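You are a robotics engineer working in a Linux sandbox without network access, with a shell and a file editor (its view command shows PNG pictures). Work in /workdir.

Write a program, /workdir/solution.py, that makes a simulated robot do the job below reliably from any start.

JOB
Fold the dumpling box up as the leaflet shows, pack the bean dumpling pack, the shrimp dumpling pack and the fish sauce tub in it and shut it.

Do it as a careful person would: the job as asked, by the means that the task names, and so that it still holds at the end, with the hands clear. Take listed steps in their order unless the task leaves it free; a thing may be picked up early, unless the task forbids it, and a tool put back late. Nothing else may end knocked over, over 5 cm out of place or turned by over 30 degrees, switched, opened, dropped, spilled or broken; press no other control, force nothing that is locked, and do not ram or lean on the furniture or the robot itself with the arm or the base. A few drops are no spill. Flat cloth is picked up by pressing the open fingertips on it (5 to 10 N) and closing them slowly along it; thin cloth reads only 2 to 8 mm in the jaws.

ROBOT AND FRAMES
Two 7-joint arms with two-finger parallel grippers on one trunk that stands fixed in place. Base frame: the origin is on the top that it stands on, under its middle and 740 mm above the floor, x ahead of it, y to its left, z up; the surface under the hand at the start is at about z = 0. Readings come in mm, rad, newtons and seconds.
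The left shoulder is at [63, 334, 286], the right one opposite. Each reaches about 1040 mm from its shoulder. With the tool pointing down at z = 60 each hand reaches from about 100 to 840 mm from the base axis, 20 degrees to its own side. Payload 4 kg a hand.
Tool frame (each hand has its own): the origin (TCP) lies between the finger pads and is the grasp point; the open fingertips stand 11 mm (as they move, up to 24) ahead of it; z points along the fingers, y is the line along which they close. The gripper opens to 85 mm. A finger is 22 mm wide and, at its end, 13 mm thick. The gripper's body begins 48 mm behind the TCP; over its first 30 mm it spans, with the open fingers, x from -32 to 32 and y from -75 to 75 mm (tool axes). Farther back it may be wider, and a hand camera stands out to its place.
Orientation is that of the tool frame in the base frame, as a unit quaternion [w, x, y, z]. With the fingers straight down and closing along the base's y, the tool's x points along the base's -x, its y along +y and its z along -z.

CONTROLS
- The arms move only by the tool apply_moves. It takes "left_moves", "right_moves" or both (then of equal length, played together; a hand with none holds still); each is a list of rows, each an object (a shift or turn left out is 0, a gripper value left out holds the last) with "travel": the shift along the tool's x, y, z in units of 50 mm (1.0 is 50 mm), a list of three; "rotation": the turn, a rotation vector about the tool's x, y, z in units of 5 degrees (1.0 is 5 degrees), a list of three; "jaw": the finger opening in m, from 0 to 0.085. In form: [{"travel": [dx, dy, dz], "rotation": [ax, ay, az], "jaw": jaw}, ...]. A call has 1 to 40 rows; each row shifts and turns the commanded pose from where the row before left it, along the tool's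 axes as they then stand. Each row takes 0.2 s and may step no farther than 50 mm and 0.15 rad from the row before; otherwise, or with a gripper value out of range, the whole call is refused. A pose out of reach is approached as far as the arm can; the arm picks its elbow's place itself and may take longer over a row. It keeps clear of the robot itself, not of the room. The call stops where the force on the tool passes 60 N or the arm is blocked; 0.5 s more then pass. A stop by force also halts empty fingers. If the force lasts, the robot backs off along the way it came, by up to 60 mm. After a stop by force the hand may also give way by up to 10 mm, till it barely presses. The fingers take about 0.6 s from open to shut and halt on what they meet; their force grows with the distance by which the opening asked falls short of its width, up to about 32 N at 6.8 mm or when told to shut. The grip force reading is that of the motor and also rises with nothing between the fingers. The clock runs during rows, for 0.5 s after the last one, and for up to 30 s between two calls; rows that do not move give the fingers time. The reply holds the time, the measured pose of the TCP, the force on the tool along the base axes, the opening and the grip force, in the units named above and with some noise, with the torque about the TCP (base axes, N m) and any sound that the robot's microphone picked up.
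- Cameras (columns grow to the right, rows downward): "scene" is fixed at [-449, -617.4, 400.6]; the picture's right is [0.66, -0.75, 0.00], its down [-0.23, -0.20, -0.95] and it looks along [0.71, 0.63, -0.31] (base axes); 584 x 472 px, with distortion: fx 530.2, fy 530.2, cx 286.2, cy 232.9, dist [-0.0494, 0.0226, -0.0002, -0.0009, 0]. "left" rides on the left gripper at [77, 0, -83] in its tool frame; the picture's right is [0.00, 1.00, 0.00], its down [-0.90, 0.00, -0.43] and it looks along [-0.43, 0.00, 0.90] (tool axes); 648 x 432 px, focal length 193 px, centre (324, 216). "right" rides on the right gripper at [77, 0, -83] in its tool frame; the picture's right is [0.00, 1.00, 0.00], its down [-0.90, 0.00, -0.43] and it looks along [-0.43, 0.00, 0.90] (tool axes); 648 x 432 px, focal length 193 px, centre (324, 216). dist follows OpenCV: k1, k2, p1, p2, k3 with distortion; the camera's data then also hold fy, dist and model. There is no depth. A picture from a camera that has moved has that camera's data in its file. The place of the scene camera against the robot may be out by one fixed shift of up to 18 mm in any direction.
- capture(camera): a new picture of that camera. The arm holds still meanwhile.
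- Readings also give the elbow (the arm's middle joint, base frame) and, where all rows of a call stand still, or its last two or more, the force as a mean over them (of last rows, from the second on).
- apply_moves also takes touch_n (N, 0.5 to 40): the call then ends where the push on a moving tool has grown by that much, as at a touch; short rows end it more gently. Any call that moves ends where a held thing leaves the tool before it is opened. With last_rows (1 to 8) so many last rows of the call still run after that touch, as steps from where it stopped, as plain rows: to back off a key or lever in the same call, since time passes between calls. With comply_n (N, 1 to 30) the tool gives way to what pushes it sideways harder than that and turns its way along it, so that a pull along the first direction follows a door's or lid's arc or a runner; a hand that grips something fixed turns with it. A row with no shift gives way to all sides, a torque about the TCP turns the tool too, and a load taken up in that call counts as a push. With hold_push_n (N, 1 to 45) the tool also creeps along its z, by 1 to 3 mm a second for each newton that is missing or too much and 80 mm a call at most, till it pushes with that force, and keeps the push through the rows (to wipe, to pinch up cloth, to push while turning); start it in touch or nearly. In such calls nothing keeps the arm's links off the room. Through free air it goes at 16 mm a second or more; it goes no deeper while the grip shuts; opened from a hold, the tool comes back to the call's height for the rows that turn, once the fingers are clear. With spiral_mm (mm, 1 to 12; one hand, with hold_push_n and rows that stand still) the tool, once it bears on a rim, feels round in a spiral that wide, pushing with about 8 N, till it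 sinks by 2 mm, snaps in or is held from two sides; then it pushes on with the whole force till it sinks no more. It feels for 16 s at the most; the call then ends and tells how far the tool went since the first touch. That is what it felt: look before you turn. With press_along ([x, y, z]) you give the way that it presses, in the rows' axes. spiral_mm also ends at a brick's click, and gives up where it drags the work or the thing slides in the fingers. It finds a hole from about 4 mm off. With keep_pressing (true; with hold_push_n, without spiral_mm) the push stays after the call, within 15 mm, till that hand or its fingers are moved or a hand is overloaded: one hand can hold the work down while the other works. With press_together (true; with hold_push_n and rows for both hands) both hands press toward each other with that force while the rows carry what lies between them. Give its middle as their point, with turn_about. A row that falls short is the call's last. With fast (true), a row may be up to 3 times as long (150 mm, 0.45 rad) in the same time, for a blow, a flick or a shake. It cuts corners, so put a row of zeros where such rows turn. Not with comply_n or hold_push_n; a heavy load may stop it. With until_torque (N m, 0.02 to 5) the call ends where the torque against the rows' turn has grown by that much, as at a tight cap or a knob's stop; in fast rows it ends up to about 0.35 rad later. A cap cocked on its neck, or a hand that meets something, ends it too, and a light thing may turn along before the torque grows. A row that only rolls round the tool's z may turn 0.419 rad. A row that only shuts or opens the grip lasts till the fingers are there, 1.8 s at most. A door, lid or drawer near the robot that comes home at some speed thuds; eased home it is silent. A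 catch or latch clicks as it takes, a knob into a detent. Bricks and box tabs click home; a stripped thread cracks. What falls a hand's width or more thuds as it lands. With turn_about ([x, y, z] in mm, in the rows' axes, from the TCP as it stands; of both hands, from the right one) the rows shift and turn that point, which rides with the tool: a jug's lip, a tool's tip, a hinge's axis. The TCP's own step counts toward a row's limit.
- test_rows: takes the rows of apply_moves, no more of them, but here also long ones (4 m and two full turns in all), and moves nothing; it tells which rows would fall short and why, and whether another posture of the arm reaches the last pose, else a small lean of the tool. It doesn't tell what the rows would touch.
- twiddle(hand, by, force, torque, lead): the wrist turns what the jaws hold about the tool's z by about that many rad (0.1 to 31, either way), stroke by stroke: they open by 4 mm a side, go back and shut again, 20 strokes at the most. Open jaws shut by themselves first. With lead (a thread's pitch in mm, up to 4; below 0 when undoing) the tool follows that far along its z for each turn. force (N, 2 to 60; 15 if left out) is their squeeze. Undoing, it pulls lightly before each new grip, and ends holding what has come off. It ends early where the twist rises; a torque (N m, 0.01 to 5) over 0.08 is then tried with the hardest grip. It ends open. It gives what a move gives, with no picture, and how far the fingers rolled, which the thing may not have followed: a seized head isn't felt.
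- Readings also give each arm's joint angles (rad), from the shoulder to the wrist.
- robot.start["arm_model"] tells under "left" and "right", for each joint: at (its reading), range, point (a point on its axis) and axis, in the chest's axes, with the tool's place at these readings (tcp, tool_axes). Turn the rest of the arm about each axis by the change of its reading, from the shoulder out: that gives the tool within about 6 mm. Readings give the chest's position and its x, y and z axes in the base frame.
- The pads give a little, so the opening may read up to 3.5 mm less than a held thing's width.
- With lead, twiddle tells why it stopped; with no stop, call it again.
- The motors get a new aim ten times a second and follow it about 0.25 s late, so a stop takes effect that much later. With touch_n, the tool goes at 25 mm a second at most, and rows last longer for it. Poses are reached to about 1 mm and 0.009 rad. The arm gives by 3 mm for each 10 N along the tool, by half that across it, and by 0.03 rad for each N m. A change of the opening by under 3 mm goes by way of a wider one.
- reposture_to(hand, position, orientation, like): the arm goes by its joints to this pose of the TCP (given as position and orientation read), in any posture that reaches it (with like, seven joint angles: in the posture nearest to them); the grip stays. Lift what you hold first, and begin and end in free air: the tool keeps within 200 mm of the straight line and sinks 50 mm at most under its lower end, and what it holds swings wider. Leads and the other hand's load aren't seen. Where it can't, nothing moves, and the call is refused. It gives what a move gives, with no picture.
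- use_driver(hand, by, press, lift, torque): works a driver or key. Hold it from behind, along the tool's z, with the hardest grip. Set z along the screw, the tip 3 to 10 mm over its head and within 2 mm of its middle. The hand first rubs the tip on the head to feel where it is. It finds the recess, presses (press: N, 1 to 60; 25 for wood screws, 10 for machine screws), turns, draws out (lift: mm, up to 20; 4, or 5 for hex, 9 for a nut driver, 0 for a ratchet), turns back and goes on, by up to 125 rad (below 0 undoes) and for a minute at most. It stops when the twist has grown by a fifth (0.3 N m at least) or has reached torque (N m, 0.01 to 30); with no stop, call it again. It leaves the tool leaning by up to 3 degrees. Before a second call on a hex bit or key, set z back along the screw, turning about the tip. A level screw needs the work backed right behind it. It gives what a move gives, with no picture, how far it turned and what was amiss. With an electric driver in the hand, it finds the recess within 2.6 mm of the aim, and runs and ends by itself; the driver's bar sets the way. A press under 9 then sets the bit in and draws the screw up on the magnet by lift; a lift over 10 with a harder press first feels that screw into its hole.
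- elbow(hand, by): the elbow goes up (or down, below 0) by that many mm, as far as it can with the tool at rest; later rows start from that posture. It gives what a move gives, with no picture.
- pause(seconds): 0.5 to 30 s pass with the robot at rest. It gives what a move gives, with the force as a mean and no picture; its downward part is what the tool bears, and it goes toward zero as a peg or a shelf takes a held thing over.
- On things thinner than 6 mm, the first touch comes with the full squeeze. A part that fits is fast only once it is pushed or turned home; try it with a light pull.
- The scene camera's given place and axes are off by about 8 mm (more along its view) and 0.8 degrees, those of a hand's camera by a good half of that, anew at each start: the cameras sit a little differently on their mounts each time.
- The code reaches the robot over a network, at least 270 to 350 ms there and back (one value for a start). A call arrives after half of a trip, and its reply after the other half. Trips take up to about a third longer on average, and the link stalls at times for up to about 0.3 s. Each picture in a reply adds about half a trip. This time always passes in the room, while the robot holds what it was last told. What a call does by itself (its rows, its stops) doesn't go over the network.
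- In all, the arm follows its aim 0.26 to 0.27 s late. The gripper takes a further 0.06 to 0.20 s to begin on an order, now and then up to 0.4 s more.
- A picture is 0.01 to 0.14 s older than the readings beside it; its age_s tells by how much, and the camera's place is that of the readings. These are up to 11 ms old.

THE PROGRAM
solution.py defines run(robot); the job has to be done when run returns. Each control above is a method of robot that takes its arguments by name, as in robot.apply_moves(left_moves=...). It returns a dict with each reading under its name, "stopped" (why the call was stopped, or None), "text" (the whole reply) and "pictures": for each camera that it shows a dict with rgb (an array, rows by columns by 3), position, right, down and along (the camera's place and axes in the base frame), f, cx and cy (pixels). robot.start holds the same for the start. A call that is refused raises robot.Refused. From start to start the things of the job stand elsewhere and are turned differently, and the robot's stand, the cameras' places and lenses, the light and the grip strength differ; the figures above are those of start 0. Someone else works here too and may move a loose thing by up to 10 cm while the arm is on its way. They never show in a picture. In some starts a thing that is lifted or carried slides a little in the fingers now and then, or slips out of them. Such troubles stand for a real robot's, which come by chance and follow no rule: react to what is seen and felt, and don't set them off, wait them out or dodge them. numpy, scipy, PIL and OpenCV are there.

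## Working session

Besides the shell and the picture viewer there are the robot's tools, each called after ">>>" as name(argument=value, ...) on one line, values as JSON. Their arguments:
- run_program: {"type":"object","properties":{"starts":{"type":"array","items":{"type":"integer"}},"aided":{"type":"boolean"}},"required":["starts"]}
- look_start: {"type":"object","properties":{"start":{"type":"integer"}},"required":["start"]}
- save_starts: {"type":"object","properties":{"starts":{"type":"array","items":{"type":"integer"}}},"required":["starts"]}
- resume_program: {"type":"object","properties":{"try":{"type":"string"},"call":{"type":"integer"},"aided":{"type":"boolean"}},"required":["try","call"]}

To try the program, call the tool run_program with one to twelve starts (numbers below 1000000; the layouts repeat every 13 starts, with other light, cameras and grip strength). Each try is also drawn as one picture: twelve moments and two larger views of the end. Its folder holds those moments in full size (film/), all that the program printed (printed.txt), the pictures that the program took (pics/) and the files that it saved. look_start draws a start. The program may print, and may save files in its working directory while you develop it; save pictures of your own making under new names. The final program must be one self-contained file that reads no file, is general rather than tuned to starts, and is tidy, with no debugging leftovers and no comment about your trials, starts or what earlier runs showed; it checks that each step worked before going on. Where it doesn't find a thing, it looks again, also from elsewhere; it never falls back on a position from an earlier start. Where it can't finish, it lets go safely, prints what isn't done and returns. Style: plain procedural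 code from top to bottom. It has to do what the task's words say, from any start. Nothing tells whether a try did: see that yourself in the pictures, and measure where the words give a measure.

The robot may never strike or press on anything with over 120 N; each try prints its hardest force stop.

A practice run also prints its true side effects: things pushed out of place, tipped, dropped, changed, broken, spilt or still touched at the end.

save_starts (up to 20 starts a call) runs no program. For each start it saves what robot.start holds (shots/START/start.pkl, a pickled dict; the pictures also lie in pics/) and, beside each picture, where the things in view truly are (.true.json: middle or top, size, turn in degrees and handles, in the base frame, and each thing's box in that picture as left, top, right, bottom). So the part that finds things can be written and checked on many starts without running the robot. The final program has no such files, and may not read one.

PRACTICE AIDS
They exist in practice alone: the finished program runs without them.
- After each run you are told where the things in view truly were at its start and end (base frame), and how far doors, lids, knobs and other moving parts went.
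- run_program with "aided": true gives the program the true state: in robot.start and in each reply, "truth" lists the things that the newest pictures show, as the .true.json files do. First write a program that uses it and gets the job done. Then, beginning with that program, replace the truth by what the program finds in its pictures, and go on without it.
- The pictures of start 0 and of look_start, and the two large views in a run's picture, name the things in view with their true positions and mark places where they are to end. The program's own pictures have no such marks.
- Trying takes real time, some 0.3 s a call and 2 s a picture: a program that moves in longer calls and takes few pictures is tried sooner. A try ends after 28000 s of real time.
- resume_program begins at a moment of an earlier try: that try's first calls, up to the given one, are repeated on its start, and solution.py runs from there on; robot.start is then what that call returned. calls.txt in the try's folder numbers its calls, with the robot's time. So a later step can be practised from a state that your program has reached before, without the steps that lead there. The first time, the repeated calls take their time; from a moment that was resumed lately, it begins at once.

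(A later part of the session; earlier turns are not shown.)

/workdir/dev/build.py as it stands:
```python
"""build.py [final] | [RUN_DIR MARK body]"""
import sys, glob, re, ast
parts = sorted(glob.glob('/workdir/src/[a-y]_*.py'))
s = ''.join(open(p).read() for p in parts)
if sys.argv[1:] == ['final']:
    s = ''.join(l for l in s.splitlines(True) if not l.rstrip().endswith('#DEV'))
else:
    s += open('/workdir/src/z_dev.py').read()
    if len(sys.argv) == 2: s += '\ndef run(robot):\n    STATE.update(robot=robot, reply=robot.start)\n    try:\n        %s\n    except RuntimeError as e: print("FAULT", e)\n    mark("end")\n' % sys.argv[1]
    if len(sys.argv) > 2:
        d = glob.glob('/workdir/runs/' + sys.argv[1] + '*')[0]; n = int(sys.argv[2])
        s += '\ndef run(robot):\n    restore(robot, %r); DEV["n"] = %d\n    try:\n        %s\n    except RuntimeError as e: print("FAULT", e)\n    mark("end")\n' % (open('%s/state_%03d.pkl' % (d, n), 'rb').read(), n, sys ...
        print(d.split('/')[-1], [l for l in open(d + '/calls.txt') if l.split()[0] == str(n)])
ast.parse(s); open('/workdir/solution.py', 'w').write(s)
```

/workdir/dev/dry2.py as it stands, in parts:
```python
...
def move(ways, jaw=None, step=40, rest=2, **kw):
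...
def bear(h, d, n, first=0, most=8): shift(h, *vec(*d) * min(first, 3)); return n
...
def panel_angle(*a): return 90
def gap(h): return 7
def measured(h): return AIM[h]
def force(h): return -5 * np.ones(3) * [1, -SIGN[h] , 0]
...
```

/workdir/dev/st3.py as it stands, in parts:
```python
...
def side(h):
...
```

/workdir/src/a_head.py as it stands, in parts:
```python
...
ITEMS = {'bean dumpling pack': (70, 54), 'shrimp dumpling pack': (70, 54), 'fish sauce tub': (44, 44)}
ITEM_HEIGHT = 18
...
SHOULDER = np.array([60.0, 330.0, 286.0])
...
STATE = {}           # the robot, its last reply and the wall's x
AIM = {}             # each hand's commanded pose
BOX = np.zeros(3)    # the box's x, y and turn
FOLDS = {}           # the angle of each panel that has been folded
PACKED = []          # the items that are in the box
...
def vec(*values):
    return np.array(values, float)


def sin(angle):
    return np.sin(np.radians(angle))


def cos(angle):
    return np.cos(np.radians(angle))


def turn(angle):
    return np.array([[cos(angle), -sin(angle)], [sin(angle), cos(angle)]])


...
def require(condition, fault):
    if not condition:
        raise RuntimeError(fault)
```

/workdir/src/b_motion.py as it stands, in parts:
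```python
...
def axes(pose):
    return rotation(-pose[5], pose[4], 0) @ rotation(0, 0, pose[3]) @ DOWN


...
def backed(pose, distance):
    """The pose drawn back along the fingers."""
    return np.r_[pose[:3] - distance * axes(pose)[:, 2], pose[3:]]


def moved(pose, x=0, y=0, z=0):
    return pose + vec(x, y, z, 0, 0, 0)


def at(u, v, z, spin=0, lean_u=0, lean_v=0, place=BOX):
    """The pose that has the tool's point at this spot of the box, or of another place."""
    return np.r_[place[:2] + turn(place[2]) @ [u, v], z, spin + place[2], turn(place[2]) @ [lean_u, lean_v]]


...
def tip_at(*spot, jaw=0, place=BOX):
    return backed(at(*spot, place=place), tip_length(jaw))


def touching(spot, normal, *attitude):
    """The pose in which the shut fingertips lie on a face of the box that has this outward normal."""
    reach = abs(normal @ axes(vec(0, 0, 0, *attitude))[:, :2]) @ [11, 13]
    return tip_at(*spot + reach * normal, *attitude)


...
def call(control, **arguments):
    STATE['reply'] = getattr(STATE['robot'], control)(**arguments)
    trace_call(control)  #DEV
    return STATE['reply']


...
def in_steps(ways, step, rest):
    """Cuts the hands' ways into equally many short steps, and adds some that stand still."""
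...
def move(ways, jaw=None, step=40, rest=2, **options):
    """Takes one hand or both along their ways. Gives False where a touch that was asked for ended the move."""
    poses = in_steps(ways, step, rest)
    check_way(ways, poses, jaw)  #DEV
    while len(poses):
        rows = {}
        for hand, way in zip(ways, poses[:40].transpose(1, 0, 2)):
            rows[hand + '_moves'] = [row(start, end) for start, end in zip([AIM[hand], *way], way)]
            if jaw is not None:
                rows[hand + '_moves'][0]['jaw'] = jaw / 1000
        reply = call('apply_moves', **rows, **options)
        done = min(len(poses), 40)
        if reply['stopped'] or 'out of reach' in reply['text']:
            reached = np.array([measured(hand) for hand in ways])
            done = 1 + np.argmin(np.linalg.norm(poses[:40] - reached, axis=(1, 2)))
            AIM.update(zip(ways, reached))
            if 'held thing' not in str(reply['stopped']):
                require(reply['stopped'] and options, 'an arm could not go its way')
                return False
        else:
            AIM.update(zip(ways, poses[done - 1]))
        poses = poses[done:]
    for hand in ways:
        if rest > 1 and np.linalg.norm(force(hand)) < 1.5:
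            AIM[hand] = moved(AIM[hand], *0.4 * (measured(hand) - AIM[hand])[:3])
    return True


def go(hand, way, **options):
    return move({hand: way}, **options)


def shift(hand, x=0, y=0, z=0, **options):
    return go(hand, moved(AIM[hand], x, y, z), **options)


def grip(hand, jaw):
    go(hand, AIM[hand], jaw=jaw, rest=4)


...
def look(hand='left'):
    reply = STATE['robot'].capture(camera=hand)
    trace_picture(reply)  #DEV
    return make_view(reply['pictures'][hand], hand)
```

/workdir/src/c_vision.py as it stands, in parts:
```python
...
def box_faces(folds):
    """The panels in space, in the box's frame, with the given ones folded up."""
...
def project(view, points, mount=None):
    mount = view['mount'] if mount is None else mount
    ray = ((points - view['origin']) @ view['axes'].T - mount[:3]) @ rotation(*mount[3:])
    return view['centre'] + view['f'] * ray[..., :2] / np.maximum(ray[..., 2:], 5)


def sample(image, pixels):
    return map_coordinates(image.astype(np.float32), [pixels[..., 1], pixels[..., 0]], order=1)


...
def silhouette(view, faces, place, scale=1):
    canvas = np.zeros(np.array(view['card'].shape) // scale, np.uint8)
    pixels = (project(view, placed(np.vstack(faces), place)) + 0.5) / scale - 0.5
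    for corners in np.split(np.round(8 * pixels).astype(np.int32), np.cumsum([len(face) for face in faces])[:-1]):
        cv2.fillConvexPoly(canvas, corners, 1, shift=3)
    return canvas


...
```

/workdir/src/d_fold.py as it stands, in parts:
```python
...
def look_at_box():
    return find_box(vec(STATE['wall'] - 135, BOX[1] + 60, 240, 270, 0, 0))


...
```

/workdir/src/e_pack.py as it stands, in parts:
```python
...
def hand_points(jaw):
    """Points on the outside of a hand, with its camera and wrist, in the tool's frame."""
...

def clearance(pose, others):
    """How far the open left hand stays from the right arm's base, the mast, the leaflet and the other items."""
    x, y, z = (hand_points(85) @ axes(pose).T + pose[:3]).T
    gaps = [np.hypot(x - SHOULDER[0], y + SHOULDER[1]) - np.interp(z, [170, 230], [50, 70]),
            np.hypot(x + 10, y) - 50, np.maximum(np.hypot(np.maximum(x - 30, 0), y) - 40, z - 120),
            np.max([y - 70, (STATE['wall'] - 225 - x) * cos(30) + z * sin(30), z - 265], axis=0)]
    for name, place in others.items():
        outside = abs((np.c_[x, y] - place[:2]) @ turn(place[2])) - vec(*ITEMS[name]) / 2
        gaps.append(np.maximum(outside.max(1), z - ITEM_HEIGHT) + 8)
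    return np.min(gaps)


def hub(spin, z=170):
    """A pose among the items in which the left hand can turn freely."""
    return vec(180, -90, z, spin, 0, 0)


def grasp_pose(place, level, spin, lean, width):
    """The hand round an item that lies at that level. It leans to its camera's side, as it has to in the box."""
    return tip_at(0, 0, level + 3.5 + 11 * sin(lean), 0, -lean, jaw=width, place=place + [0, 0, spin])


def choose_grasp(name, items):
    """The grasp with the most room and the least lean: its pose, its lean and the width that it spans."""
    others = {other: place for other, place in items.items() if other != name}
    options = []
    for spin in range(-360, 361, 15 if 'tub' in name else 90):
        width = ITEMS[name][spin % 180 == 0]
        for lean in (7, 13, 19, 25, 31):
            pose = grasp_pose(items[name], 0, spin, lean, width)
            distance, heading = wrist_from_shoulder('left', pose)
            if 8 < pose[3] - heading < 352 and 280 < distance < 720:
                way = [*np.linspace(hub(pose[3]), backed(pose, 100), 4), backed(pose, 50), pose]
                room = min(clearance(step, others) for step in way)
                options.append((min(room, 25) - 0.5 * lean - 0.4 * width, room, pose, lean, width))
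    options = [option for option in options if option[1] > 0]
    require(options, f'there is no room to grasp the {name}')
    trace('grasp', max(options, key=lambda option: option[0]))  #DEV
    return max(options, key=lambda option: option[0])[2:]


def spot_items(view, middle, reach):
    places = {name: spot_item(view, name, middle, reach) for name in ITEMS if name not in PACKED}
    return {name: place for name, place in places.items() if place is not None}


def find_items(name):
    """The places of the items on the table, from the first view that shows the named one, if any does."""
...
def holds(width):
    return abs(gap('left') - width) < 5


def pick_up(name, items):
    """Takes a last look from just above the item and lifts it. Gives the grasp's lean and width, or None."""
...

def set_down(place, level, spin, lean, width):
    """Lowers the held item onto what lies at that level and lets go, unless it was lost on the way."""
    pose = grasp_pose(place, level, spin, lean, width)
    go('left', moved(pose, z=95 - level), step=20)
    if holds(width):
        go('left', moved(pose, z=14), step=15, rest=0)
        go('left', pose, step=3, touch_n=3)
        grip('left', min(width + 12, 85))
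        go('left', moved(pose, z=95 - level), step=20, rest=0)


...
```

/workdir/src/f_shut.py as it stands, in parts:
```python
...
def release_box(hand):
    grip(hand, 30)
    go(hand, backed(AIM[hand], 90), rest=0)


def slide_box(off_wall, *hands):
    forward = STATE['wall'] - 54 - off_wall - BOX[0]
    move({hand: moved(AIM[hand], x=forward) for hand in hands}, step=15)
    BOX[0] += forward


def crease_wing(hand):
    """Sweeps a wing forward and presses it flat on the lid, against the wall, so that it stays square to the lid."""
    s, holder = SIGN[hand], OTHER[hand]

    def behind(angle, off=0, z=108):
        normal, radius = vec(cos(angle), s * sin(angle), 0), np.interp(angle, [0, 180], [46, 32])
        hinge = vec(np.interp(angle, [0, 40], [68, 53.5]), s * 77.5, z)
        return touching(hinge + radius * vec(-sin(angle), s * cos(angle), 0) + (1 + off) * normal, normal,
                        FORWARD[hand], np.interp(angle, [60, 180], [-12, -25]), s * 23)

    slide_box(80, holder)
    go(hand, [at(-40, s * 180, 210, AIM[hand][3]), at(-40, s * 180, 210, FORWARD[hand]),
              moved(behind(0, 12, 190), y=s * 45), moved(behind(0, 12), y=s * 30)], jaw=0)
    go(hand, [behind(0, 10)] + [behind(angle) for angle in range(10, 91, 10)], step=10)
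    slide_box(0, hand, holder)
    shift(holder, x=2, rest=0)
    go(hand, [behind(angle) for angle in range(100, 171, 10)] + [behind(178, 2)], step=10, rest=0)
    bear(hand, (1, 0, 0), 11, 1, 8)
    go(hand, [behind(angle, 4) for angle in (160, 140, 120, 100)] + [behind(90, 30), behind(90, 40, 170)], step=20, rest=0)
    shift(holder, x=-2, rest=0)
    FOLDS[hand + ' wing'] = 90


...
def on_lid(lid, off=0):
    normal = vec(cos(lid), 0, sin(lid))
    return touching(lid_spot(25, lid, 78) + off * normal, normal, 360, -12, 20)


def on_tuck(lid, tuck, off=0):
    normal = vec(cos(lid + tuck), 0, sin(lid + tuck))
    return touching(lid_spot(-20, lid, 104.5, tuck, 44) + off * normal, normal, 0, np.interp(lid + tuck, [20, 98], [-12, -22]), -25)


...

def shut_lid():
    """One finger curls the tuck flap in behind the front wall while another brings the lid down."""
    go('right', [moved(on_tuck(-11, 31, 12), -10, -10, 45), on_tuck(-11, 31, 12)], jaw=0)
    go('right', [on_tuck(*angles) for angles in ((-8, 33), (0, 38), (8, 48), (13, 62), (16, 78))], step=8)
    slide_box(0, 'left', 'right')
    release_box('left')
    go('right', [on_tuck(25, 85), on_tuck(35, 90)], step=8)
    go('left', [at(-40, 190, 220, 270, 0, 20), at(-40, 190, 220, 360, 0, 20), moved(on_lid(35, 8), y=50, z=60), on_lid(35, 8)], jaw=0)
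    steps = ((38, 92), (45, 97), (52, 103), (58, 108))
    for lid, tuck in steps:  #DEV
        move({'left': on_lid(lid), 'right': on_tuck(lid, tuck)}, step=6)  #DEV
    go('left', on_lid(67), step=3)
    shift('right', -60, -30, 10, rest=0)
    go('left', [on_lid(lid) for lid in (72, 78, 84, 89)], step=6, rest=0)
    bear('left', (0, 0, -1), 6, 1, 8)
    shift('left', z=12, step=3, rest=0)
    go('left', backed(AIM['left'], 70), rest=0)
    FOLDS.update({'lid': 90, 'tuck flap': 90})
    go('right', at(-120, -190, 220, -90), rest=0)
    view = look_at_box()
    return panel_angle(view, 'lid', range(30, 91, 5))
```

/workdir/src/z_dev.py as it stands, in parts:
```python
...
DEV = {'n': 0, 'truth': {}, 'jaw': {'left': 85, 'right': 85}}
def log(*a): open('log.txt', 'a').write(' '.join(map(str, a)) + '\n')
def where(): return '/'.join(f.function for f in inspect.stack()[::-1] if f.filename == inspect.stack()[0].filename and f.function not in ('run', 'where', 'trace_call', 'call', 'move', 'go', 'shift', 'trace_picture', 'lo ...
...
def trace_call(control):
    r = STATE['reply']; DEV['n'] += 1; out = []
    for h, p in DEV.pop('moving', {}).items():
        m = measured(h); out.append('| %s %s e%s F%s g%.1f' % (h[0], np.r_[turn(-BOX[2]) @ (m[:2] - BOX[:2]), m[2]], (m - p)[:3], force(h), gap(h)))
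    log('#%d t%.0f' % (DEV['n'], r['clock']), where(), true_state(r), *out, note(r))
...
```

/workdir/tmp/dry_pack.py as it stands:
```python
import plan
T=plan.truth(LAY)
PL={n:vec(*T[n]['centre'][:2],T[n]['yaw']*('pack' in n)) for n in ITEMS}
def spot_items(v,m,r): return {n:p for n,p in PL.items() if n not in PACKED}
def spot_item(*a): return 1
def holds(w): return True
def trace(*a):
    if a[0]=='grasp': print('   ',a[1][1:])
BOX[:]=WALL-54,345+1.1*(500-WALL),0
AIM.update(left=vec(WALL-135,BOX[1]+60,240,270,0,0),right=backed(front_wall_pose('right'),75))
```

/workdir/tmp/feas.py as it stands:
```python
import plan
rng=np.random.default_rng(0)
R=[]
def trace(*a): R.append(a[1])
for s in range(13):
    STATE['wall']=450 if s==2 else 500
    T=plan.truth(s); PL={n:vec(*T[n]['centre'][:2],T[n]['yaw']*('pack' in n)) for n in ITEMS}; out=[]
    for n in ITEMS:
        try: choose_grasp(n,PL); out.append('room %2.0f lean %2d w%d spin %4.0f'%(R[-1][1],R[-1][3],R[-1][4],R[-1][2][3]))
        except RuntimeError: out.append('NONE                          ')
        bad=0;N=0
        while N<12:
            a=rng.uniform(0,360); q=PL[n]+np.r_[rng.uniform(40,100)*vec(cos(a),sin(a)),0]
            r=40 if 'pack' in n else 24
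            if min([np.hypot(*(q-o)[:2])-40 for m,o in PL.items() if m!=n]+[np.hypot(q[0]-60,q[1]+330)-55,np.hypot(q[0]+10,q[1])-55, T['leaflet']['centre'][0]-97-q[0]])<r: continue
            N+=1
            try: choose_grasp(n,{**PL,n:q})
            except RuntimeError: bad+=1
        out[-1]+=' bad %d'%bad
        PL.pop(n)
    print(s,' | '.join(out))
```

View /workdir/tmp/a.png

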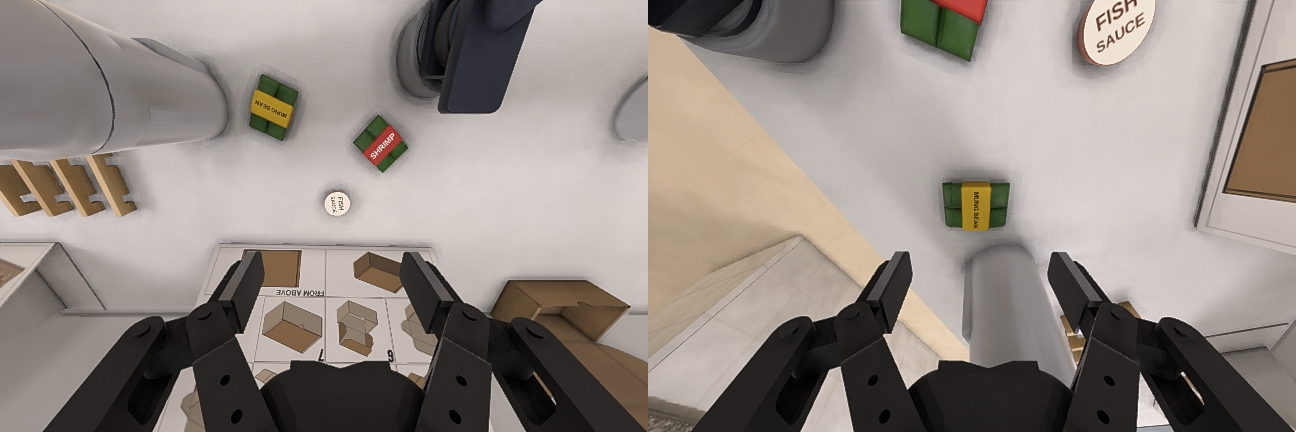

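```bash
cd /workdir; python3 - <<'E'
p='src/b_motion.py'; s=open(p).read()
a=s.index("        done = min(len(poses), 40)"); b=s.index("    for hand in ways:\n        if rest > 1")
s=s[:a]+'''        if not reply['stopped'] and 'out of reach' not in reply['text']:
            AIM.update(zip(ways, poses[:40][-1]))
            poses = poses[40:]
            continue
        AIM.update({hand: measured(hand) for hand in ways})
        if 'held thing' not in str(reply['stopped']):
            require(reply['stopped'] and options, 'an arm could not go its way')
            return False
        nearest = np.argmin(np.linalg.norm(poses[:40] - [AIM[hand] for hand in ways], axis=(1, 2)))
        poses = in_steps(dict(zip(ways, poses[nearest:].transpose(1, 0, 2))), step, 0)
'''+s[b:]
open(p,'w').write(s)
p='src/e_pack.py'; s=open(p).read()
a=s.index("def clearance"); b=s.index("def hub(")
s=s[:a]+'''def clearance(pose, others):
    """How far the open left hand stays from the right arm's base, the mast, the wall, the leaflet, the box and other items."""
    x, y, z = (hand_points(85) @ axes(pose).T + pose[:3]).T
    gaps = [np.hypot(x - SHOULDER[0], y + SHOULDER[1]) - np.interp(z, [170, 230], [50, 70]),
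            np.hypot(x + 10, y) - 50, np.maximum(np.hypot(np.maximum(x - 30, 0), y) - 40, z - 120),
            STATE['wall'] - x - np.interp(z, [200, 280], [5, 35]),
            np.max([y - 70, (STATE['wall'] - 225 - x) * cos(30) + z * sin(30), z - 265], axis=0)]
    blocks = [(place, ITEMS[name], ITEM_HEIGHT) for name, place in others.items()]
    for place, size, height in blocks + [(BOX, (110, 174), 70)] * bool(FOLDS):
        outside = abs((np.c_[x, y] - place[:2]) @ turn(place[2])) - vec(*size) / 2
        gap_to_block = np.maximum(outside.max(1), z - height)
        gaps.append(np.where(gap_to_block > 0, gap_to_block + 8, gap_to_block))
    return np.min(gaps)


'''+s[b:]
s=s.replace("for lean in (7, 13, 19, 25, 31):","for lean in (7, 13, 19, 25, 31, -7, -19, -31):")
s=s.replace("min(room, 25) - 0.5 * lean - 0.4 * width,","min(room, 25) - 0.5 * abs(lean) - 20 * (lean < 0) - 0.4 * width,")
s=s.replace('''    """The hand round an item that lies at that level. It leans to its camera's side, as it has to in the box."""
    return tip_at(0, 0, level + 3.5 + 11 * sin(lean),''','''    """The hand round an item that lies at that level. In the box it has to lean to its camera's side."""
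    return tip_at(0, 0, level + 3.5 + 11 * abs(sin(lean)),''')
a=s.index("def set_down")
s=s[:a]+'''def set_down(place, level, lean, width):
    """Lowers the held item onto what lies at that level and lets go, unless it was lost on the way."""
    pose = grasp_pose(place, level, 0, lean, width)
    go('left', moved(pose, z=85 - level), step=25)
    if holds(width):
        go('left', moved(pose, z=14), step=15, rest=0)
        go('left', pose, step=3, touch_n=3)
        grip('left', min(width + 12, 85))
        go('left', moved(pose, z=85 - level), step=20, rest=0)


def put_aside(name, items, lean, width):
    """Sets the held item down where the table is free."""
    others = {other: place for other, place in items.items() if other != name}

    def room(spot):
        distances = [np.linalg.norm((spot - place)[:2]) - 80 for place in others.values()]
        return min([clearance(grasp_pose(spot, 0, 0, lean, width), others)] + distances)

    spot = max((vec(x, y, spin) for x in (120, 155, 190) for y in (-140, -185, -230) for spin in (0, 180)), key=room)
    go('left', hub(spot[2], 130), rest=0)
    set_down(spot, 0, lean, width)
    go('left', hub(spot[2], 200), rest=0)


def park_right_hand():
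    go('right', [np.r_[300, min(AIM['right'][1], 190), 320, AIM['right'][3], 0, 0], vec(300, -200, 330, -180, 0, 0),
                 vec(330, -540, 330, -180, 0, 0)])


def clear_blank():
    """An item that lies on the blank is put on the table beside it."""
    for _ in range(4):
        go('left', vec(250, 150, 240, 180, 0, 0), jaw=85)
        view = look()
        blank = silhouette(view, box_faces(FOLDS), BOX)
        on_blank = [name for name, place in spot_items(view, BOX, 300).items()
                    if sample(blank, project(view, vec(place[0], place[1], 2)[None])) > 0]
        if not on_blank:
            return
        park_right_hand()
        items = find_items(on_blank[0])
        grasp = pick_up(on_blank[0], items) if on_blank[0] in items else None
        if grasp:
            put_aside(on_blank[0], items, *grasp)
    raise RuntimeError('the blank could not be cleared')


def lies_in_box(name, level):
    for u, spin in ((-25, 350), (-35, 270)):
        go('left', at(u, 0, 170, spin, -10), jaw=85)
        view = look()
        if any(spot_item(view, name, BOX, 45, z + ITEM_HEIGHT) is not None for z in np.arange(level, 0, -ITEM_HEIGHT)):
            return True
    return False


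def pack_item(name):
    """Stacks the item in the middle of the box. One that slips away is searched for and taken again."""
    level = 2 + ITEM_HEIGHT * len(PACKED)
    gate = [vec(220, 110, 120, 230, 0, 0), vec(STATE['wall'] - 130, BOX[1] - 160, 120, 320, 0, 0)]
    for _ in range(6):
        go('left', moved(gate[1], z=110), rest=0)
        items = find_items(name)
        grasp = pick_up(name, items) if name in items else None
        if grasp and grasp[0] < 0:
            put_aside(name, items, *grasp)
        elif grasp:
            go('left', [hub(180, 130)] + gate, step=30, rest=0)
            set_down(at(3, 0, 0, 352)[[0, 1, 3]], level, min(grasp[0], 18 + level / 3), grasp[1])
        else:
            go('left', moved(gate[1], z=110), rest=0)
        if lies_in_box(name, level):
            PACKED.append(name)
            return
    raise RuntimeError(f'the {name} could not be put in the box')


def pack_items():
    park_right_hand()
    for name in ITEMS:
        pack_item(name)
    look_at_box()
'''
s=s.replace('''        if grasp and grasp[0] < 0:
            put_aside(name, items, *grasp)
        elif grasp:
            go('left', [hub(180, 130)] + gate, step=30, rest=0)
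            set_down(at(3, 0, 0, 352)[[0, 1, 3]], level, min(grasp[0], 18 + level / 3), grasp[1])
        else:
            go('left', moved(gate[1], z=110), rest=0)
''','''        if grasp and grasp[0] > 0:
            go('left', [hub(180, 130)] + gate, step=30, rest=0)
            set_down(at(3, 0, 0, 352)[[0, 1, 3]], level, max(10, min(grasp[0], 18 + level / 3)), grasp[1])
        else:
            if grasp:
                put_aside(name, items, *grasp)
            go('left', [hub(180, 230), moved(gate[1], z=110)], rest=0)
''')
open(p,'w').write(s)
E
python3 dev/dry2.py 500 "exec(open('tmp/feas.py').read())" | awk '{print $1, $11, $22, $33}' | tr '\n' ';'
python3 dev/dry2.py 500 "LAY=11; exec(open('tmp/dry_pack.py').read()); FOLDS['a']=1; pack_items()" | uniq
python3 dev/build.py 045_start11 219 "pack_items(); mark('wings'); crease_wings(); mark('tuck'); crease_tuck_flap(); mark('lid'); print(shut_lid())"
```

```text
0 | room ;1 | room ;2 | room ;3 | room ;4 | room ;5 | room ;6 | room ;7 | room ;8 | room ;9 | room ;10 | room ;11 | room ;12 | room ;    (np.float64(23.754263375091256), array([  67., -215.,   20.,  247.,    3.,    6.]), 7, 70)
    (np.float64(29.2902156459985), array([114., -59.,  20., 138.,   5.,  -5.]), 7, 70)
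    (np.float64(27.963255140642367), array([ 204., -120.,   26.,  -45.,   -5.,    5.]), 7, 44)
045_start11 ['219 516.7 s capture\n']
```

>>> resume_program(try="045_start11", call=219, aided=true)

```text
start 11: the program ran to its end; ended at 862 s after 126 calls; force stops 0; side effects: none; picture: runs/047_start11/film.png
truly, at the start (base frame, mm): dumpling box middle [188.0, 205.0, 1.0], turned -79.0 degrees; bean dumpling pack middle [66.0, -217.0, 9.0], turned 157.0 degrees; dumpling box inside top [192.0, 206.0, 2.0], turned -79.0 degrees; shrimp dumpling pack middle [113.0, -58.0, 9.0], turned 48.0 degrees; fish sauce tub middle [206.0, -122.0, 9.0], turned 9.0 degrees; leaflet middle [394.0, -143.0, 133.0], turned -91.0 degrees; dumpling box right inner wall middle [225.0, 16.0, 1.0], turned to 0.0 degrees (shut 90.0, open 0.0); dumpling box right back ear middle [293.0, 116.0, 1.0], turned to 0.0 degrees (shut 90.0, open 0.0); dumpling box right lid wing middle [379.0, 137.0, 1.0], turned to 0.0 degrees (shut 90.0, open 0.0); dumpling box right wall top middle [218.0, 51.0, 1.0], turned to 0.0 degrees (shut 90.0, open 0.0); dumpling box right outer wall middle [211.0, 87.0, 1.0], turned to -0.0 degrees (shut 90.0, open 0.0); dumpling box tuck flap middle [441.0, 253.0, 1.0], turned to -0.0 degrees (shut 90.0, open 0.0); dumpling box left lid wing middle [340.0, 339.0, 1.0], turned to 0.0 degrees (shut 90.0, open 0.0); dumpling box lid middle [359.0, 238.0, 1.0], turned to -0.0 degrees (shut 90.0, open 0.0); dumpling box left back ear middle [252.0, 326.0, 1.0], turned to 0.0 degrees (shut 90.0, open 0.0); dumpling box back wall middle [274.0, 221.0, 1.0], turned to -0.0 degrees (shut 90.0, open 0.0)
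truly, at the end (base frame, mm): dumpling box middle [443.0, 346.0, 1.0], turned -90.0 degrees; bean dumpling pack middle [451.0, 346.0, 11.0], turned -97.0 degrees; shrimp dumpling pack middle [451.0, 344.0, 28.0], turned -97.0 degrees; dumpling box tuck flap middle [384.0, 346.0, 129.0], turned to 40.6 degrees (shut 90.0, open 0.0); dumpling box right lid wing middle [441.0, 274.0, 80.0], turned to 100.9 degrees (shut 90.0, open 0.0); dumpling box right wall top middle [443.0, 263.0, 69.0], turned to 87.2 degrees (shut 90.0, open 0.0); dumpling box lid middle [456.0, 346.0, 100.0], turned to 55.0 degrees (shut 90.0, open 0.0); dumpling box left lid wing middle [441.0, 420.0, 80.0], turned to 99.1 degrees (shut 90.0, open 0.0); dumpling box right outer wall middle [443.0, 260.0, 35.0], turned to 89.6 degrees (shut 90.0, open 0.0); dumpling box right inner wall middle [443.0, 265.0, 36.0], turned to 92.2 degrees (shut 90.0, open 0.0); dumpling box left wall top middle [443.0, 430.0, 69.0], turned to 87.1 degrees (shut 90.0, open 0.0); dumpling box front wall middle [391.0, 346.0, 35.0], turned to 91.1 degrees (shut 90.0, open 0.0); dumpling box left outer wall middle [443.0, 432.0, 35.0], turned to 89.6 degrees (shut 90.0, open 0.0); dumpling box back wall middle [498.0, 346.0, 35.0], turned to 88.6 degrees (shut 90.0, open 0.0); leaflet middle [394.0, -143.0, 133.0], turned -91.0 degrees
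truly, parts that move: dumpling box right inner wall turns from 90 (shut) to 0 (open) degrees: 0 at the start, 0 to 92.2 on the way, 92.2 at the end; dumpling box right back ear turns from 90 (shut) to 0 (open) degrees: 0 at the start, 0 to 0 on the way, 0 at the end; dumpling box right lid wing turns from 90 (shut) to 0 (open) degrees: 0 at the start, 0 to 172 on the way, 100.9 at the end; dumpling box right wall top turns from 90 (shut) to 0 (open) degrees: 0 at the start, 0 to 87.4 on the way, 87.2 at the end; dumpling box right outer wall turns from 90 (shut) to 0 (open) degrees: -0 at the start, -0 to 89.6 on the way, 89.6 at the end; dumpling box tuck flap turns from 90 (shut) to 0 (open) degrees: -0 at the start, -0 to 95.4 on the way, 40.6 at the end; dumpling box left lid wing turns from 90 (shut) to 0 (open) degrees: 0 at the start, 0 to 172 on the way, 99.1 at the end; dumpling box lid turns from 90 (shut) to 0 (open) degrees: -0 at the start, -8.5 to 89.4 on the way, 55 at the end
55
```

```bash
cd /workdir; cat > dev/sl.sh <<'E'
#!/bin/bash
# short log for the packing / lid part
awk -v a=$2 -v b=$3 '/^#/{n=substr($1,2)+0} n>=a && n<=b' /workdir/runs/$1*/log.txt | sed -E 's/(lbe|lfe|liw|low|lwt|rbe|rfe|riw|row|rwt)=[0-9]+ //g; s/(bw|fw)=(89|90|91) //g; s/\. /  /g; s/\.\]/]/g; s/ +/ /g; s/\[ /[/g; s/ \]/]/g; s/ t[0-9]+ [a-z_/]*\/([a-z_]+) / \1 /; s/; the commanded pose.*//; s/np.float64//g; s/([0-9]\.[0-9]{2})[0-9]+/\1/g' | cut -c1-${4:-230}
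E
chmod +x dev/sl.sh; grep MARK runs/047*/log.txt; dev/sl.sh 047 220 285 | grep -E "PIC|>>|stopped|thud|grip" | cut -c1-200; dev/sl.sh 047 281 350
```

```text
MARK 280 wings
MARK 312 tuck
MARK 320 lid
MARK 345 end
#224 PIC pack_items/pack_item/find_items ('bean', [66.0, -217.0, 9.0], 157.0, 0) ('shri', [113.0, -58.0, 9.0], 48.0, 0) ('fish', [206.0, -122.0, 9.0], 9.0, 0)
 >> bean dumpling pack [66.7 -215.7 -23.2] 1.0
 >> shrimp dumpling pack [114.2 -56.3 48.4] 1.0
 >> tub 206.0 -122.0 0.27 1.15 0.89 0.22
 >> grasp (-6.5, (25.08), array([67.4, -214 , 20.4, 246.8, 2.8, 6.4]), 7, 70)
#226 PIC pack_items/pack_item/pick_up ('bean', [66.0, -217.0, 9.0], 157.0, 0) ('shri', [113.0, -58.0, 9.0], 48.0, 0) ('fish', [206.0, -122.0, 9.0], 9.0, 0)
 >> bean dumpling pack [66.6 -214.8 -22.6] 1.0
 >> shrimp dumpling pack None 0.6
 >> tub -83.31 -365.72 0.0 0.01 102.56 0.0
 >> grasp (-6.5, (26.13), array([67.3, -213.1, 20.4, 247.4, 2.7, 6.5]), 7, 70)
#229 grip B[445 346 1] y0 t0 | l [-375.2 -560.9 20.2] e[-0.2 0.7 0.1] F[-0.1 0.2 0.1] g70.0 
#235 set_down B[445 346 1] y0 t0 | l [-0.4 0.8 23.2] e[-0.7 0.4 0.3] F[0 0.3 1.9] g70.0 ['stopped in row 7 (left hand): the force on the tool changed by as much as was asked
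#236 grip B[445 348 1] y0 t0 | l [-0.4 0.8 23.2] e[0 0 0] F[-0.1 -0 -0.2] g83.0 
#239 PIC pack_items/pack_item/lies_in_box ('bean', [451.0, 348.0, 11.0], -98.0, 0) ('shri', [113.0, -58.0, 9.0], 48.0, 0) ('fish', [206.0, -122.0, 9.0], 9.0, 0)
 >> bean dumpling pack [452.7 348 81.5] 1.0
#243 PIC pack_items/pack_item/find_items ('bean', [451.0, 348.0, 11.0], -98.0, 0) ('shri', [113.0, -58.0, 9.0], 48.0, 0) ('fish', [206.0, -122.0, 9.0], 9.0, 0)
 >> shrimp dumpling pack [113.9 -56.9 48.8] 1.0
 >> tub 206.0 -122.0 0.26 1.14 0.87 0.20
 >> grasp (-6.5, (29.45), array([115.4, -58.2, 20.4, 138.8, 5.3, -4.6]), 7, 70)
#245 PIC pack_items/pack_item/pick_up ('bean', [451.0, 348.0, 11.0], -98.0, 0) ('shri', [113.0, -58.0, 9.0], 48.0, 0) ('fish', [206.0, -122.0, 9.0], 9.0, 0)
 >> shrimp dumpling pack [115.3 -58.7 47.7] 1.0
 >> tub 203.92 -120.93 0.24 1.17 0.91 0.09
 >> grasp (-6.5, (31.66), array([116.7, -60 , 20.4, 137.7, 5.2, -4.7]), 7, 70)
#248 grip B[445 348 1] y0 t0 | l [-324.5 -409.9 22.8] e[1 -0.8 1.6] F[-0.2 0.2 1.9] g70.1 
#254 set_down B[445 348 1] y0 t0 | l [-0.5 0.5 43.3] e[-0.8 0.1 2.4] F[-0.5 -0.1 0.2] g70.1 ['stopped in row 6 (left hand): the force on the tool changed by as much as was asked
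#255 grip B[445 348 1] y0 t0 | l [-0.4 0.5 43.3] e[0.1 0 0] F[-0.2 0.1 -0] g82.7 
#258 PIC pack_items/pack_item/lies_in_box ('bean', [451.0, 348.0, 11.0], -98.0, 0) ('shri', [451.0, 346.0, 28.0], -98.0, 0) ('fish', [206.0, -122.0, 9.0], 9.0, 0)
 >> shrimp dumpling pack [452.3 346.5 82.9] 1.0
#262 PIC pack_items/pack_item/find_items ('bean', [451.0, 348.0, 11.0], -98.0, 0) ('shri', [451.0, 346.0, 28.0], -98.0, 0) ('fish', [206.0, -122.0, 9.0], 9.0, 0)
 >> tub 206.0 -122.0 0.26 1.14 0.87 0.22
 >> grasp (3.89, (28.04), array([204.2, -120.2, 25.8, -45 , -4.9, 4.9]), 7, 44)
#264 PIC pack_items/pack_item/pick_up ('bean', [451.0, 348.0, 11.0], -98.0, 0) ('shri', [451.0, 346.0, 28.0], -98.0, 0) ('fish', [206.0, -122.0, 9.0], 9.0, 0)
 >> tub 206.0 -122.0 0.23 1.04 0.85 0.13
 >> grasp (3.89, (28.04), array([204.2, -120.2, 25.8, -45 , -4.9, 4.9]), 7, 44)
#267 grip B[445 348 1] y0 t0 | l [-239.2 -469.7 26.1] e[-0.4 -0.7 0.4] F[-0 0.1 0.1] g43.1 
#274 set_down B[445 348 1] y0 t0 | l [-1 -0.1 66.7] e[-0.4 -0.6 2.5] F[-0.2 -0.1 0.6] g43.1 ['stopped in row 6 (left hand): the force on the tool changed by as much as was asked
#275 grip B[445 348 1] y0 t0 | l [-0.9 -0.1 66.6] e[0.1 0 -0.1] F[-0.1 -0.1 0.1] g55.9 
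#278 PIC pack_items/pack_item/lies_in_box ('bean', [451.0, 348.0, 11.0], -98.0, 0) ('shri', [451.0, 346.0, 28.0], -98.0, 0) ('fish', [449.0, 347.0, 46.0], 47.0, 0)
 >> tub 446.22 346.04 0.3 0.95 0.90 0.3
#280 PIC pack_items/look_at_box/find_box ('bean', [451.0, 348.0, 11.0], -98.0, 0) ('shri', [451.0, 346.0, 28.0], -98.0, 0) ('fish', [449.0, 347.0, 46.0], 47.0, 0)
 >> box [445.2 348.9 -0.3]
#285 grip B[442 348 1] y0 t0 | r [-57.8 -54.1 77.9] e[-2.5 0.1 2.4] F[0.3 -0.3 0] g1.9 
#281 t694 crease_wings B[445 348 1] y0 t0 | r [-116.4 -191.6 302.4] e[-2.3 -1 2.4] F[-0.2 -0.6 -1.3] g40.1 
#282 t696 crease_wings B[445 348 1] y0 t0 | l [-38.8 179.7 208.9] e[1.2 -0.3 -1.1] F[-0.5 -0.3 0.3] g84.9 
#283 steady_box B[445 348 1] y0 t0 | r [-56 -75.2 154.2] e[-2.5 -0.3 2.7] F[0.8 1 -0.1] g40.1 
#284 steady_box B[445 348 1] y0 t0 | r [-58 -54.1 77.6] e[-4.5 0.1 3.4] F[0.1 0.2 -0.2] g40.1 
#285 grip B[442 348 1] y0 t0 | r [-57.8 -54.1 77.9] e[-2.5 0.1 2.4] F[0.3 -0.3 0] g1.9 
#286 slide_box B[364 347 1] y0 t0 | r [-136 -55.6 78.1] e[-0.6 -1.1 1.6] F[0.3 0.1 2.8] g1.9 
#287 crease_wing B[364 347 1] y0 t0 | l [88.4 162.4 128.6] e[1.2 -0.5 -1] F[0.2 -0.1 -0.8] g0.0 
#288 crease_wing llw=101 l=5 B[363 347 1] y0 t0 | l [9.7 99 129] e[1.3 -1.3 -0.3] F[0.3 0.8 -0.1] g0.0 
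#289 slide_box llw=99 l=2 B[445 349 1] y0 t0 | l [89.4 101.9 128.4] e[0.5 1.6 -0.8] F[0.6 0.8 -0.1] g0.0 | r [24.4 -53.2 77.9] e[0.7 0.5 1.4] F[-1.2 -0.8 3.5] g1.9 
#290 crease_wing llw=98 l=2 B[445 349 1] y0 t0 | r [-54.9 -53.6 78] e[-0.6 0.5 1.5] F[-2.8 -2.3 3] g1.9 
#291 crease_wing llw=172 B[446 349 1] y0 t0 | l [27.9 55.2 127.5] e[-1 0.3 -0.4] F[-2.8 0.2 -0.2] g0.0 
#292 bear llw=172 B[446 349 1] y0 t0 | l [27.9 54.9 127.7] e[-2 0 -0.2] F[-3.4 1.5 0.2] g0.0 
#293 bear llw=172 B[446 349 1] y0 t0 | l [28.4 54.8 127.9] e[-5.5 -0.1 -0] F[-11.2 1.6 0.6] g0.0 
#294 crease_wing llw=99 B[446 349 1] y0 t0 | l [7.1 139.5 190.6] e[-1.3 -0.8 -0.7] F[-0.1 -0.1 -0.1] g0.0 
#295 crease_wing llw=99 B[445 349 1] y0 t0 | r [-54.1 -53.4 78] e[2.2 0.7 1.5] F[0 1.9 1.8] g1.9 
#296 steady_box llw=99 B[443 349 1] y0 t0 | l [-53.3 107.3 136.5] e[0.2 -0.3 0.3] F[0.1 -0.1 -0] g40.1 
#297 steady_box llw=99 B[443 349 1] y0 t0 | l [-54.3 62.6 71.1] e[-0.8 0.8 0.4] F[0.3 -0.2 -0.5] g40.1 
#298 grip llw=99 B[445 348 1] y0 t0 | l [-54.6 62.4 71.2] e[-0.8 0.3 0.4] F[-1.2 -0.5 -0] g2.2 
#299 grip llw=99 B[445 348 1] y0 t0 | r [-55.8 -53.3 76.4] e[0.5 0.8 -0.1] F[0.2 0 0.4] g29.7 
#300 release_box llw=99 B[445 348 1] y0 t0 | r [-56.1 -77.8 162] e[-0 -0.7 -1.4] F[0 -0.6 -0.6] g29.7 
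#301 slide_box llw=99 l=-8 B[366 347 2] y0 t1 | l [-134 60.7 72.5] e[0.1 -1.1 1.5] F[0.3 0.1 0.5] g2.2 
#302 crease_wing llw=99 B[366 346 2] y0 t1 | r [22.9 -178.6 210.3] e[-64.7 -15.4 80.7] F[-0.4 0 -0.6] g0.0 
#303 crease_wing llw=99 B[366 346 2] y0 t1 
#304 crease_wing llw=99 l=4 rlw=100 B[366 346 2] y0 t1 | r [7.2 -102 130.3] e[-1.1 -1.7 1] F[0.1 -0.5 0.1] g0.0 
#305 slide_box llw=99 rlw=102 B[446 345 1] y0 t0 | r [87.7 -100.3 129.8] e[-0.2 0.3 0.1] F[0.2 -0.3 0.1] g0.0 | l [26 60.2 71.2] e[0.1 -2 -0.4] F[-3.5 0.8 0.9] g2.2 
#306 crease_wing llw=99 rlw=102 B[446 345 1] y0 t0 | l [-53 59.5 71.2] e[-0.9 -2.3 -0.4] F[-6 0.2 1] g2.2 
#307 crease_wing llw=99 rlw=171 B[446 345 1] y0 t0 | r [27 -53.6 129.5] e[-2 1.4 1.6] F[-1 0.1 -1] g0.0 
#308 bear llw=99 rlw=172 B[446 345 1] y0 t0 | r [27.7 -54.2 129.8] e[-2.3 0.8 1.9] F[-1.2 0.6 0.1] g0.0 
#309 bear llw=99 rlw=172 B[446 345 1] y0 t0 | r [28.1 -54.2 129.9] e[-5 0.5 1.2] F[-7.3 -2.6 1.7] g0.0 
#310 bear llw=99 rlw=172 B[446 345 1] y0 t0 | r [28.3 -54.2 130] e[-6.9 0.5 1.3] F[-9.7 -3.8 2.2] g0.0 
#311 crease_wing llw=99 rlw=101 B[446 345 1] y0 t0 | r [10.5 -140.6 190.4] e[2.2 -0.3 -0.9] F[0.9 0.7 -0.4] g0.0 
#312 crease_wing llw=99 rlw=101 B[445 346 1] y0 t0 | l [-53.2 59.9 71.2] e[0.9 -1.9 -0.4] F[0.3 -1 0.4] g2.2 
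MARK 312 tuck
#313 slide_box llw=99 rlw=101 B[360 346 1] y0 t0 | l [-139 59.8 71.3] e[0.1 -1.6 -0.3] F[0.1 0.5 0.1] g2.2 
#314 t788 crease_tuck_flap llw=99 rlw=101 B[360 346 1] y0 t0 | r [43.8 -51.3 275] e[-1.5 3.3 -0.2] F[0.6 0.6 0.3] g59.8 
#315 t789 crease_tuck_flap llw=99 rlw=101 B[360 346 1] y0 t0 | r [62.7 -26 225.9] e[-0.6 0.3 0.5] F[0.5 0.2 -0.1] g59.8 
#316 t791 crease_tuck_flap bw=84 llw=99 l=-2 rlw=101 tf=22 B[361 346 2] y0 t1 | r [61.2 -26.1 225.4] e[0.3 0.2 0.1] F[-1.4 0.2 0] g2.1 
#317 t795 crease_tuck_flap bw=84 llw=99 l=-1 rlw=101 tf=65 B[361 346 2] y0 t0 | r [28.9 -26.7 202.5] e[0.9 -0.3 0.7] F[-1.3 -0.1 -0.2] g2.1 
#318 t798 crease_tuck_flap bw=84 llw=99 rlw=101 tf=28 B[361 345 1] y0 t0 | r [54.2 -26.9 224] e[-1.2 -0.6 0.4] F[-0.5 2.1 1.2] g2.1 
#319 grip bw=83 llw=99 rlw=101 tf=28 B[361 346 1] y0 t0 | r [54 -26.9 223.5] e[-1.4 -0.6 -0.1] F[-0.1 0.4 0.1] g29.9 
#320 t802 crease_tuck_flap bw=83 llw=99 rlw=101 tf=28 B[361 346 1] y0 t0 | r [34.6 -53.3 268.8] e[-3.6 -1.1 -0.1] F[-0.7 0.2 -0.6] g29.9 
MARK 320 lid
#321 t806 shut_lid bw=83 llw=99 rlw=101 tf=28 B[361 346 1] y0 t0 | r [76.9 -29.5 243.5] e[-0.4 0.6 1.7] F[0.4 0.3 -0.2] g0.0 
#322 t810 shut_lid bw=84 llw=99 l=30 rlw=101 tf=63 B[360 345 1] y0 t0 | r [-28.1 -32.6 195.6] e[0.2 -2.7 0.5] F[-0.5 -0.1 1.4] g0.0 
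#323 slide_box bw=88 llw=99 l=25 rlw=101 tf=66 B[443 346 1] y0 t0 | l [29.3 60.6 71.2] e[-1.7 -0.9 -0.3] F[-4.8 0.1 4.2] g2.2 | r [57.3 -31.9 194.1] e[0.6 -2.5 -1] F[-0.7 -0.5 1.5] g0.0 
#324 grip bw=88 llw=104 l=25 rlw=101 tf=65 B[443 346 1] y0 t0 | l [-55.7 60.2 71.2] e[-1.7 -0.9 -0.3] F[-0.1 -0.1 -0] g29.8 
#325 release_box llw=99 l=25 rlw=101 tf=65 B[443 346 1] y0 t0 | l [-53.3 114 147.9] e[1.4 1.6 2.8] F[0.2 0.7 0] g29.8 
#326 t820 shut_lid llw=99 l=46 rlw=101 tf=69 B[443 346 1] y0 t0 | r [-56 -31.4 156.2] e[0.1 -1.5 0.7] F[-2.1 -0.2 2.3] g0.0 
#327 t826 shut_lid bw=88 llw=99 l=46 rlw=101 tf=70 B[443 346 1] y0 t0 | l [20.3 32 168.5] e[-1 -1.2 2.4] F[-5.8 1.5 1.8] g0.1 
#328 t828 shut_lid bw=88 llw=99 l=49 rlw=101 tf=72 B[443 346 1] y0 t0 | l [13 32 160] e[2 -1.2 0.4] F[-0.2 0.1 -0.3] g0.1 | r [-59.1 -31.2 149.8] e[0.1 -1.3 0.6] F[-3 -1.6 2.7] g0.0 
#329 t829 shut_lid llw=99 l=58 rlw=101 tf=84 B[443 346 1] y0 t0 | l [3.3 35 153.1] e[0.7 1.9 -1.3] F[-0.2 -0.1 -0.1] g0.1 | r [-64.9 -31.2 132.2] e[-0.3 -1.3 -1.7] F[-3.5 -1.6 2.1] g0.0 
#330 t831 shut_lid llw=99 l=66 rlw=101 tf=95 B[443 346 1] y0 t0 | l [-5.3 33.1 148.2] e[-0.2 -0.1 0.2] F[-0.3 -0.1 0.1] g0.1 | r [-66.9 -31.5 116.7] e[-0.1 -1.6 -0.8] F[-3 -1.1 1.7] g0.0 
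#331 t833 shut_lid llw=99 l=73 rlw=101 tf=91 B[444 346 1] y0 t0 | l [-12.1 32.5 141.5] e[-0.9 -0.6 -0.1] F[-0 -0.1 0.1] g0.1 | r [-70.1 -30.9 104.2] e[-3.8 -1 0.5] F[-8 -4.4 4.9] g0.0 
#332 t836 shut_lid llw=99 l=73 rlw=101 tf=91 B[444 346 1] y0 t0 | l [-18.2 33.7 130.5] e[0.7 0.5 -0.3] F[0.1 0 -0.1] g0.1 
#333 t837 shut_lid bw=88 llw=99 l=68 rlw=101 tf=52 B[444 346 1] y0 t0 | r [-127 -61.5 111.4] e[-0.8 -1.3 -2.3] F[0.4 -0.4 -0.7] g0.0 
#334 t840 shut_lid bw=88 llw=99 l=89 rlw=101 tf=45 B[443 346 1] y0 t0 | l [-28.8 33.2 100.4] e[0.5 0.1 1.2] F[0.7 -0.9 2.7] g0.1 
#335 bear bw=88 llw=99 l=89 rlw=101 tf=40 B[443 346 1] y0 t0 | l [-28.9 33.5 99.5] e[0.4 0.4 1.3] F[0.9 -2.1 3.8] g0.1 
#336 bear llw=99 l=89 rlw=101 tf=37 B[443 346 1] y0 t0 | l [-29.3 33.3 98.7] e[-0 0.2 1.2] F[0.6 -0.9 4.8] g0.1 
#337 t845 shut_lid llw=99 l=83 rlw=101 tf=40 B[443 346 1] y0 t0 | l [-29.3 34.7 109.3] e[-0 1.6 -0.2] F[0.2 -0.6 0.9] g0.1 
#338 t846 shut_lid llw=99 l=55 rlw=101 tf=41 B[443 346 1] y0 t0 | l [-43.7 57.2 173.7] e[-0.2 0.2 -0.1] F[-0.2 0.8 -0.6] g0.1 
#339 t850 shut_lid llw=99 l=55 rlw=101 tf=41 B[443 346 1] y0 t0 | r [-116.5 -191.9 219.5] e[3.5 -1.9 -0.5] F[-0.6 -0.7 0.3] g0.0 
#340 find_box llw=99 l=55 rlw=101 tf=41 B[443 346 1] y0 t0 | l [-82.2 60.7 241.3] e[-0.9 1.1 1.3] F[0.1 0.1 0.3] g84.9 
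#341 PIC shut_lid/look_at_box/find_box
 >> box None
#342 find_box llw=99 l=55 rlw=101 tf=41 B[443 346 1] y0 t0 | l [-82.1 80.1 269.3] e[-0.7 0.5 -0.7] F[-0 0.6 0.7] g84.9 
#343 PIC shut_lid/look_at_box/find_box
 >> box None
#344 find_box llw=99 l=55 rlw=101 tf=41 B[443 346 1] y0 t0 | l [-101 40.1 289] e[0.2 0.6 -1] F[-0.2 0.1 0.2] g84.9 
#345 PIC shut_lid/look_at_box/find_box
 >> box [445.6 346.4 0.5]
 >> angle lid 55 [-677 -539 -423 -308 -188 0 -23 -111 -213 -339 -470 -573 -583]
MARK 345 end
```

```bash
cd /workdir; python3 - <<'E'
p='src/f_shut.py'; s=open(p).read()
a=s.index("def shut_lid")
s=s[:a]+'''def round_hinge(radius, elevation):
    """The right fingertips on a circle about the lid's hinge. Any card that lies inside it clears the front wall."""
    normal = vec(-cos(elevation), 0, sin(elevation))
    return touching(vec(53.5, -20, 68) + radius * normal, normal, 0, -22, -25)


def shut_lid(radius=100):
    """One finger curls the tuck flap in behind the front wall while another brings the lid down."""
    go('right', [moved(on_tuck(-11, 31, 12), -10, -10, 45), on_tuck(-11, 31, 12)], jaw=0)
    go('right', [on_tuck(*angles) for angles in ((-7, 29), (12, 39), (21, 52), (22, 75))], step=8)
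    slide_box(0, 'left', 'right')
    release_box('left')
    go('right', [round_hinge(112, 44), round_hinge(radius + 2, 42)], step=6)
    go('right', [round_hinge(radius + 1, 36), round_hinge(radius, 30)], step=6)
    go('left', [at(-40, 190, 220, 270, 0, 20), at(-40, 190, 220, 360, 0, 20), moved(on_lid(36, 6), y=50, z=60), on_lid(36, 6)], jaw=0)
    for elevation in (25, 20, 15, 10):  #DEV
        move({'left': on_lid(66 - elevation), 'right': round_hinge(radius, elevation)}, step=6)  #DEV
    go('left', on_lid(62), step=3)
    go('left', on_lid(68), step=3)
    shift('right', -60, -30, 10, rest=0)
    go('left', [on_lid(lid) for lid in (72, 78, 84, 89)], step=6, rest=0)
    bear('left', (0, 0, -1), 6, 1, 8)
    shift('left', z=12, step=3, rest=0)
    go('left', backed(AIM['left'], 70), rest=0)
    go('right', at(-120, -190, 220, -90), rest=0)
    call('pause', seconds=20)
    FOLDS.update({'lid': 90, 'tuck flap': 90})
    go('left', at(-80, 60, 240, 270), jaw=85)
    return panel_angle(look(), 'lid', range(30, 91, 5))
'''
s=s.replace("normal, 360, -12, 20)","normal, 360, -16, 20)").replace("104.5, tuck, 44)","104.5, tuck, 48)").replace("bear(hand, (1, 0, 0), 11, 1, 8)","bear(hand, (1, 0, 0), 6, 2, 8)")
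open(p,'w').write(s)
p='src/z_dev.py'; s=open(p).read()
s=s.replace("force(h), gap(h)))","force(h), gap(h)) + (' ELB%s' % vec(*r[h + '_elbow']) if r[h + '_elbow'][0] > STATE.get('wall', 450) - 130 else ''))")
open(p,'w').write(s)
E
python3 dev/dry2.py 500 "LAY=11; exec(open('tmp/dry_pack.py').read()); call=nop; park_right_hand(); look_at_box(); crease_wings(); crease_tuck_flap(); shut_lid()" | uniq | grep -v wing
python3 dev/build.py 047 320 "print(shut_lid(100))"
```

```text
047_start11 ['320 801.5 s apply_moves\n']
```

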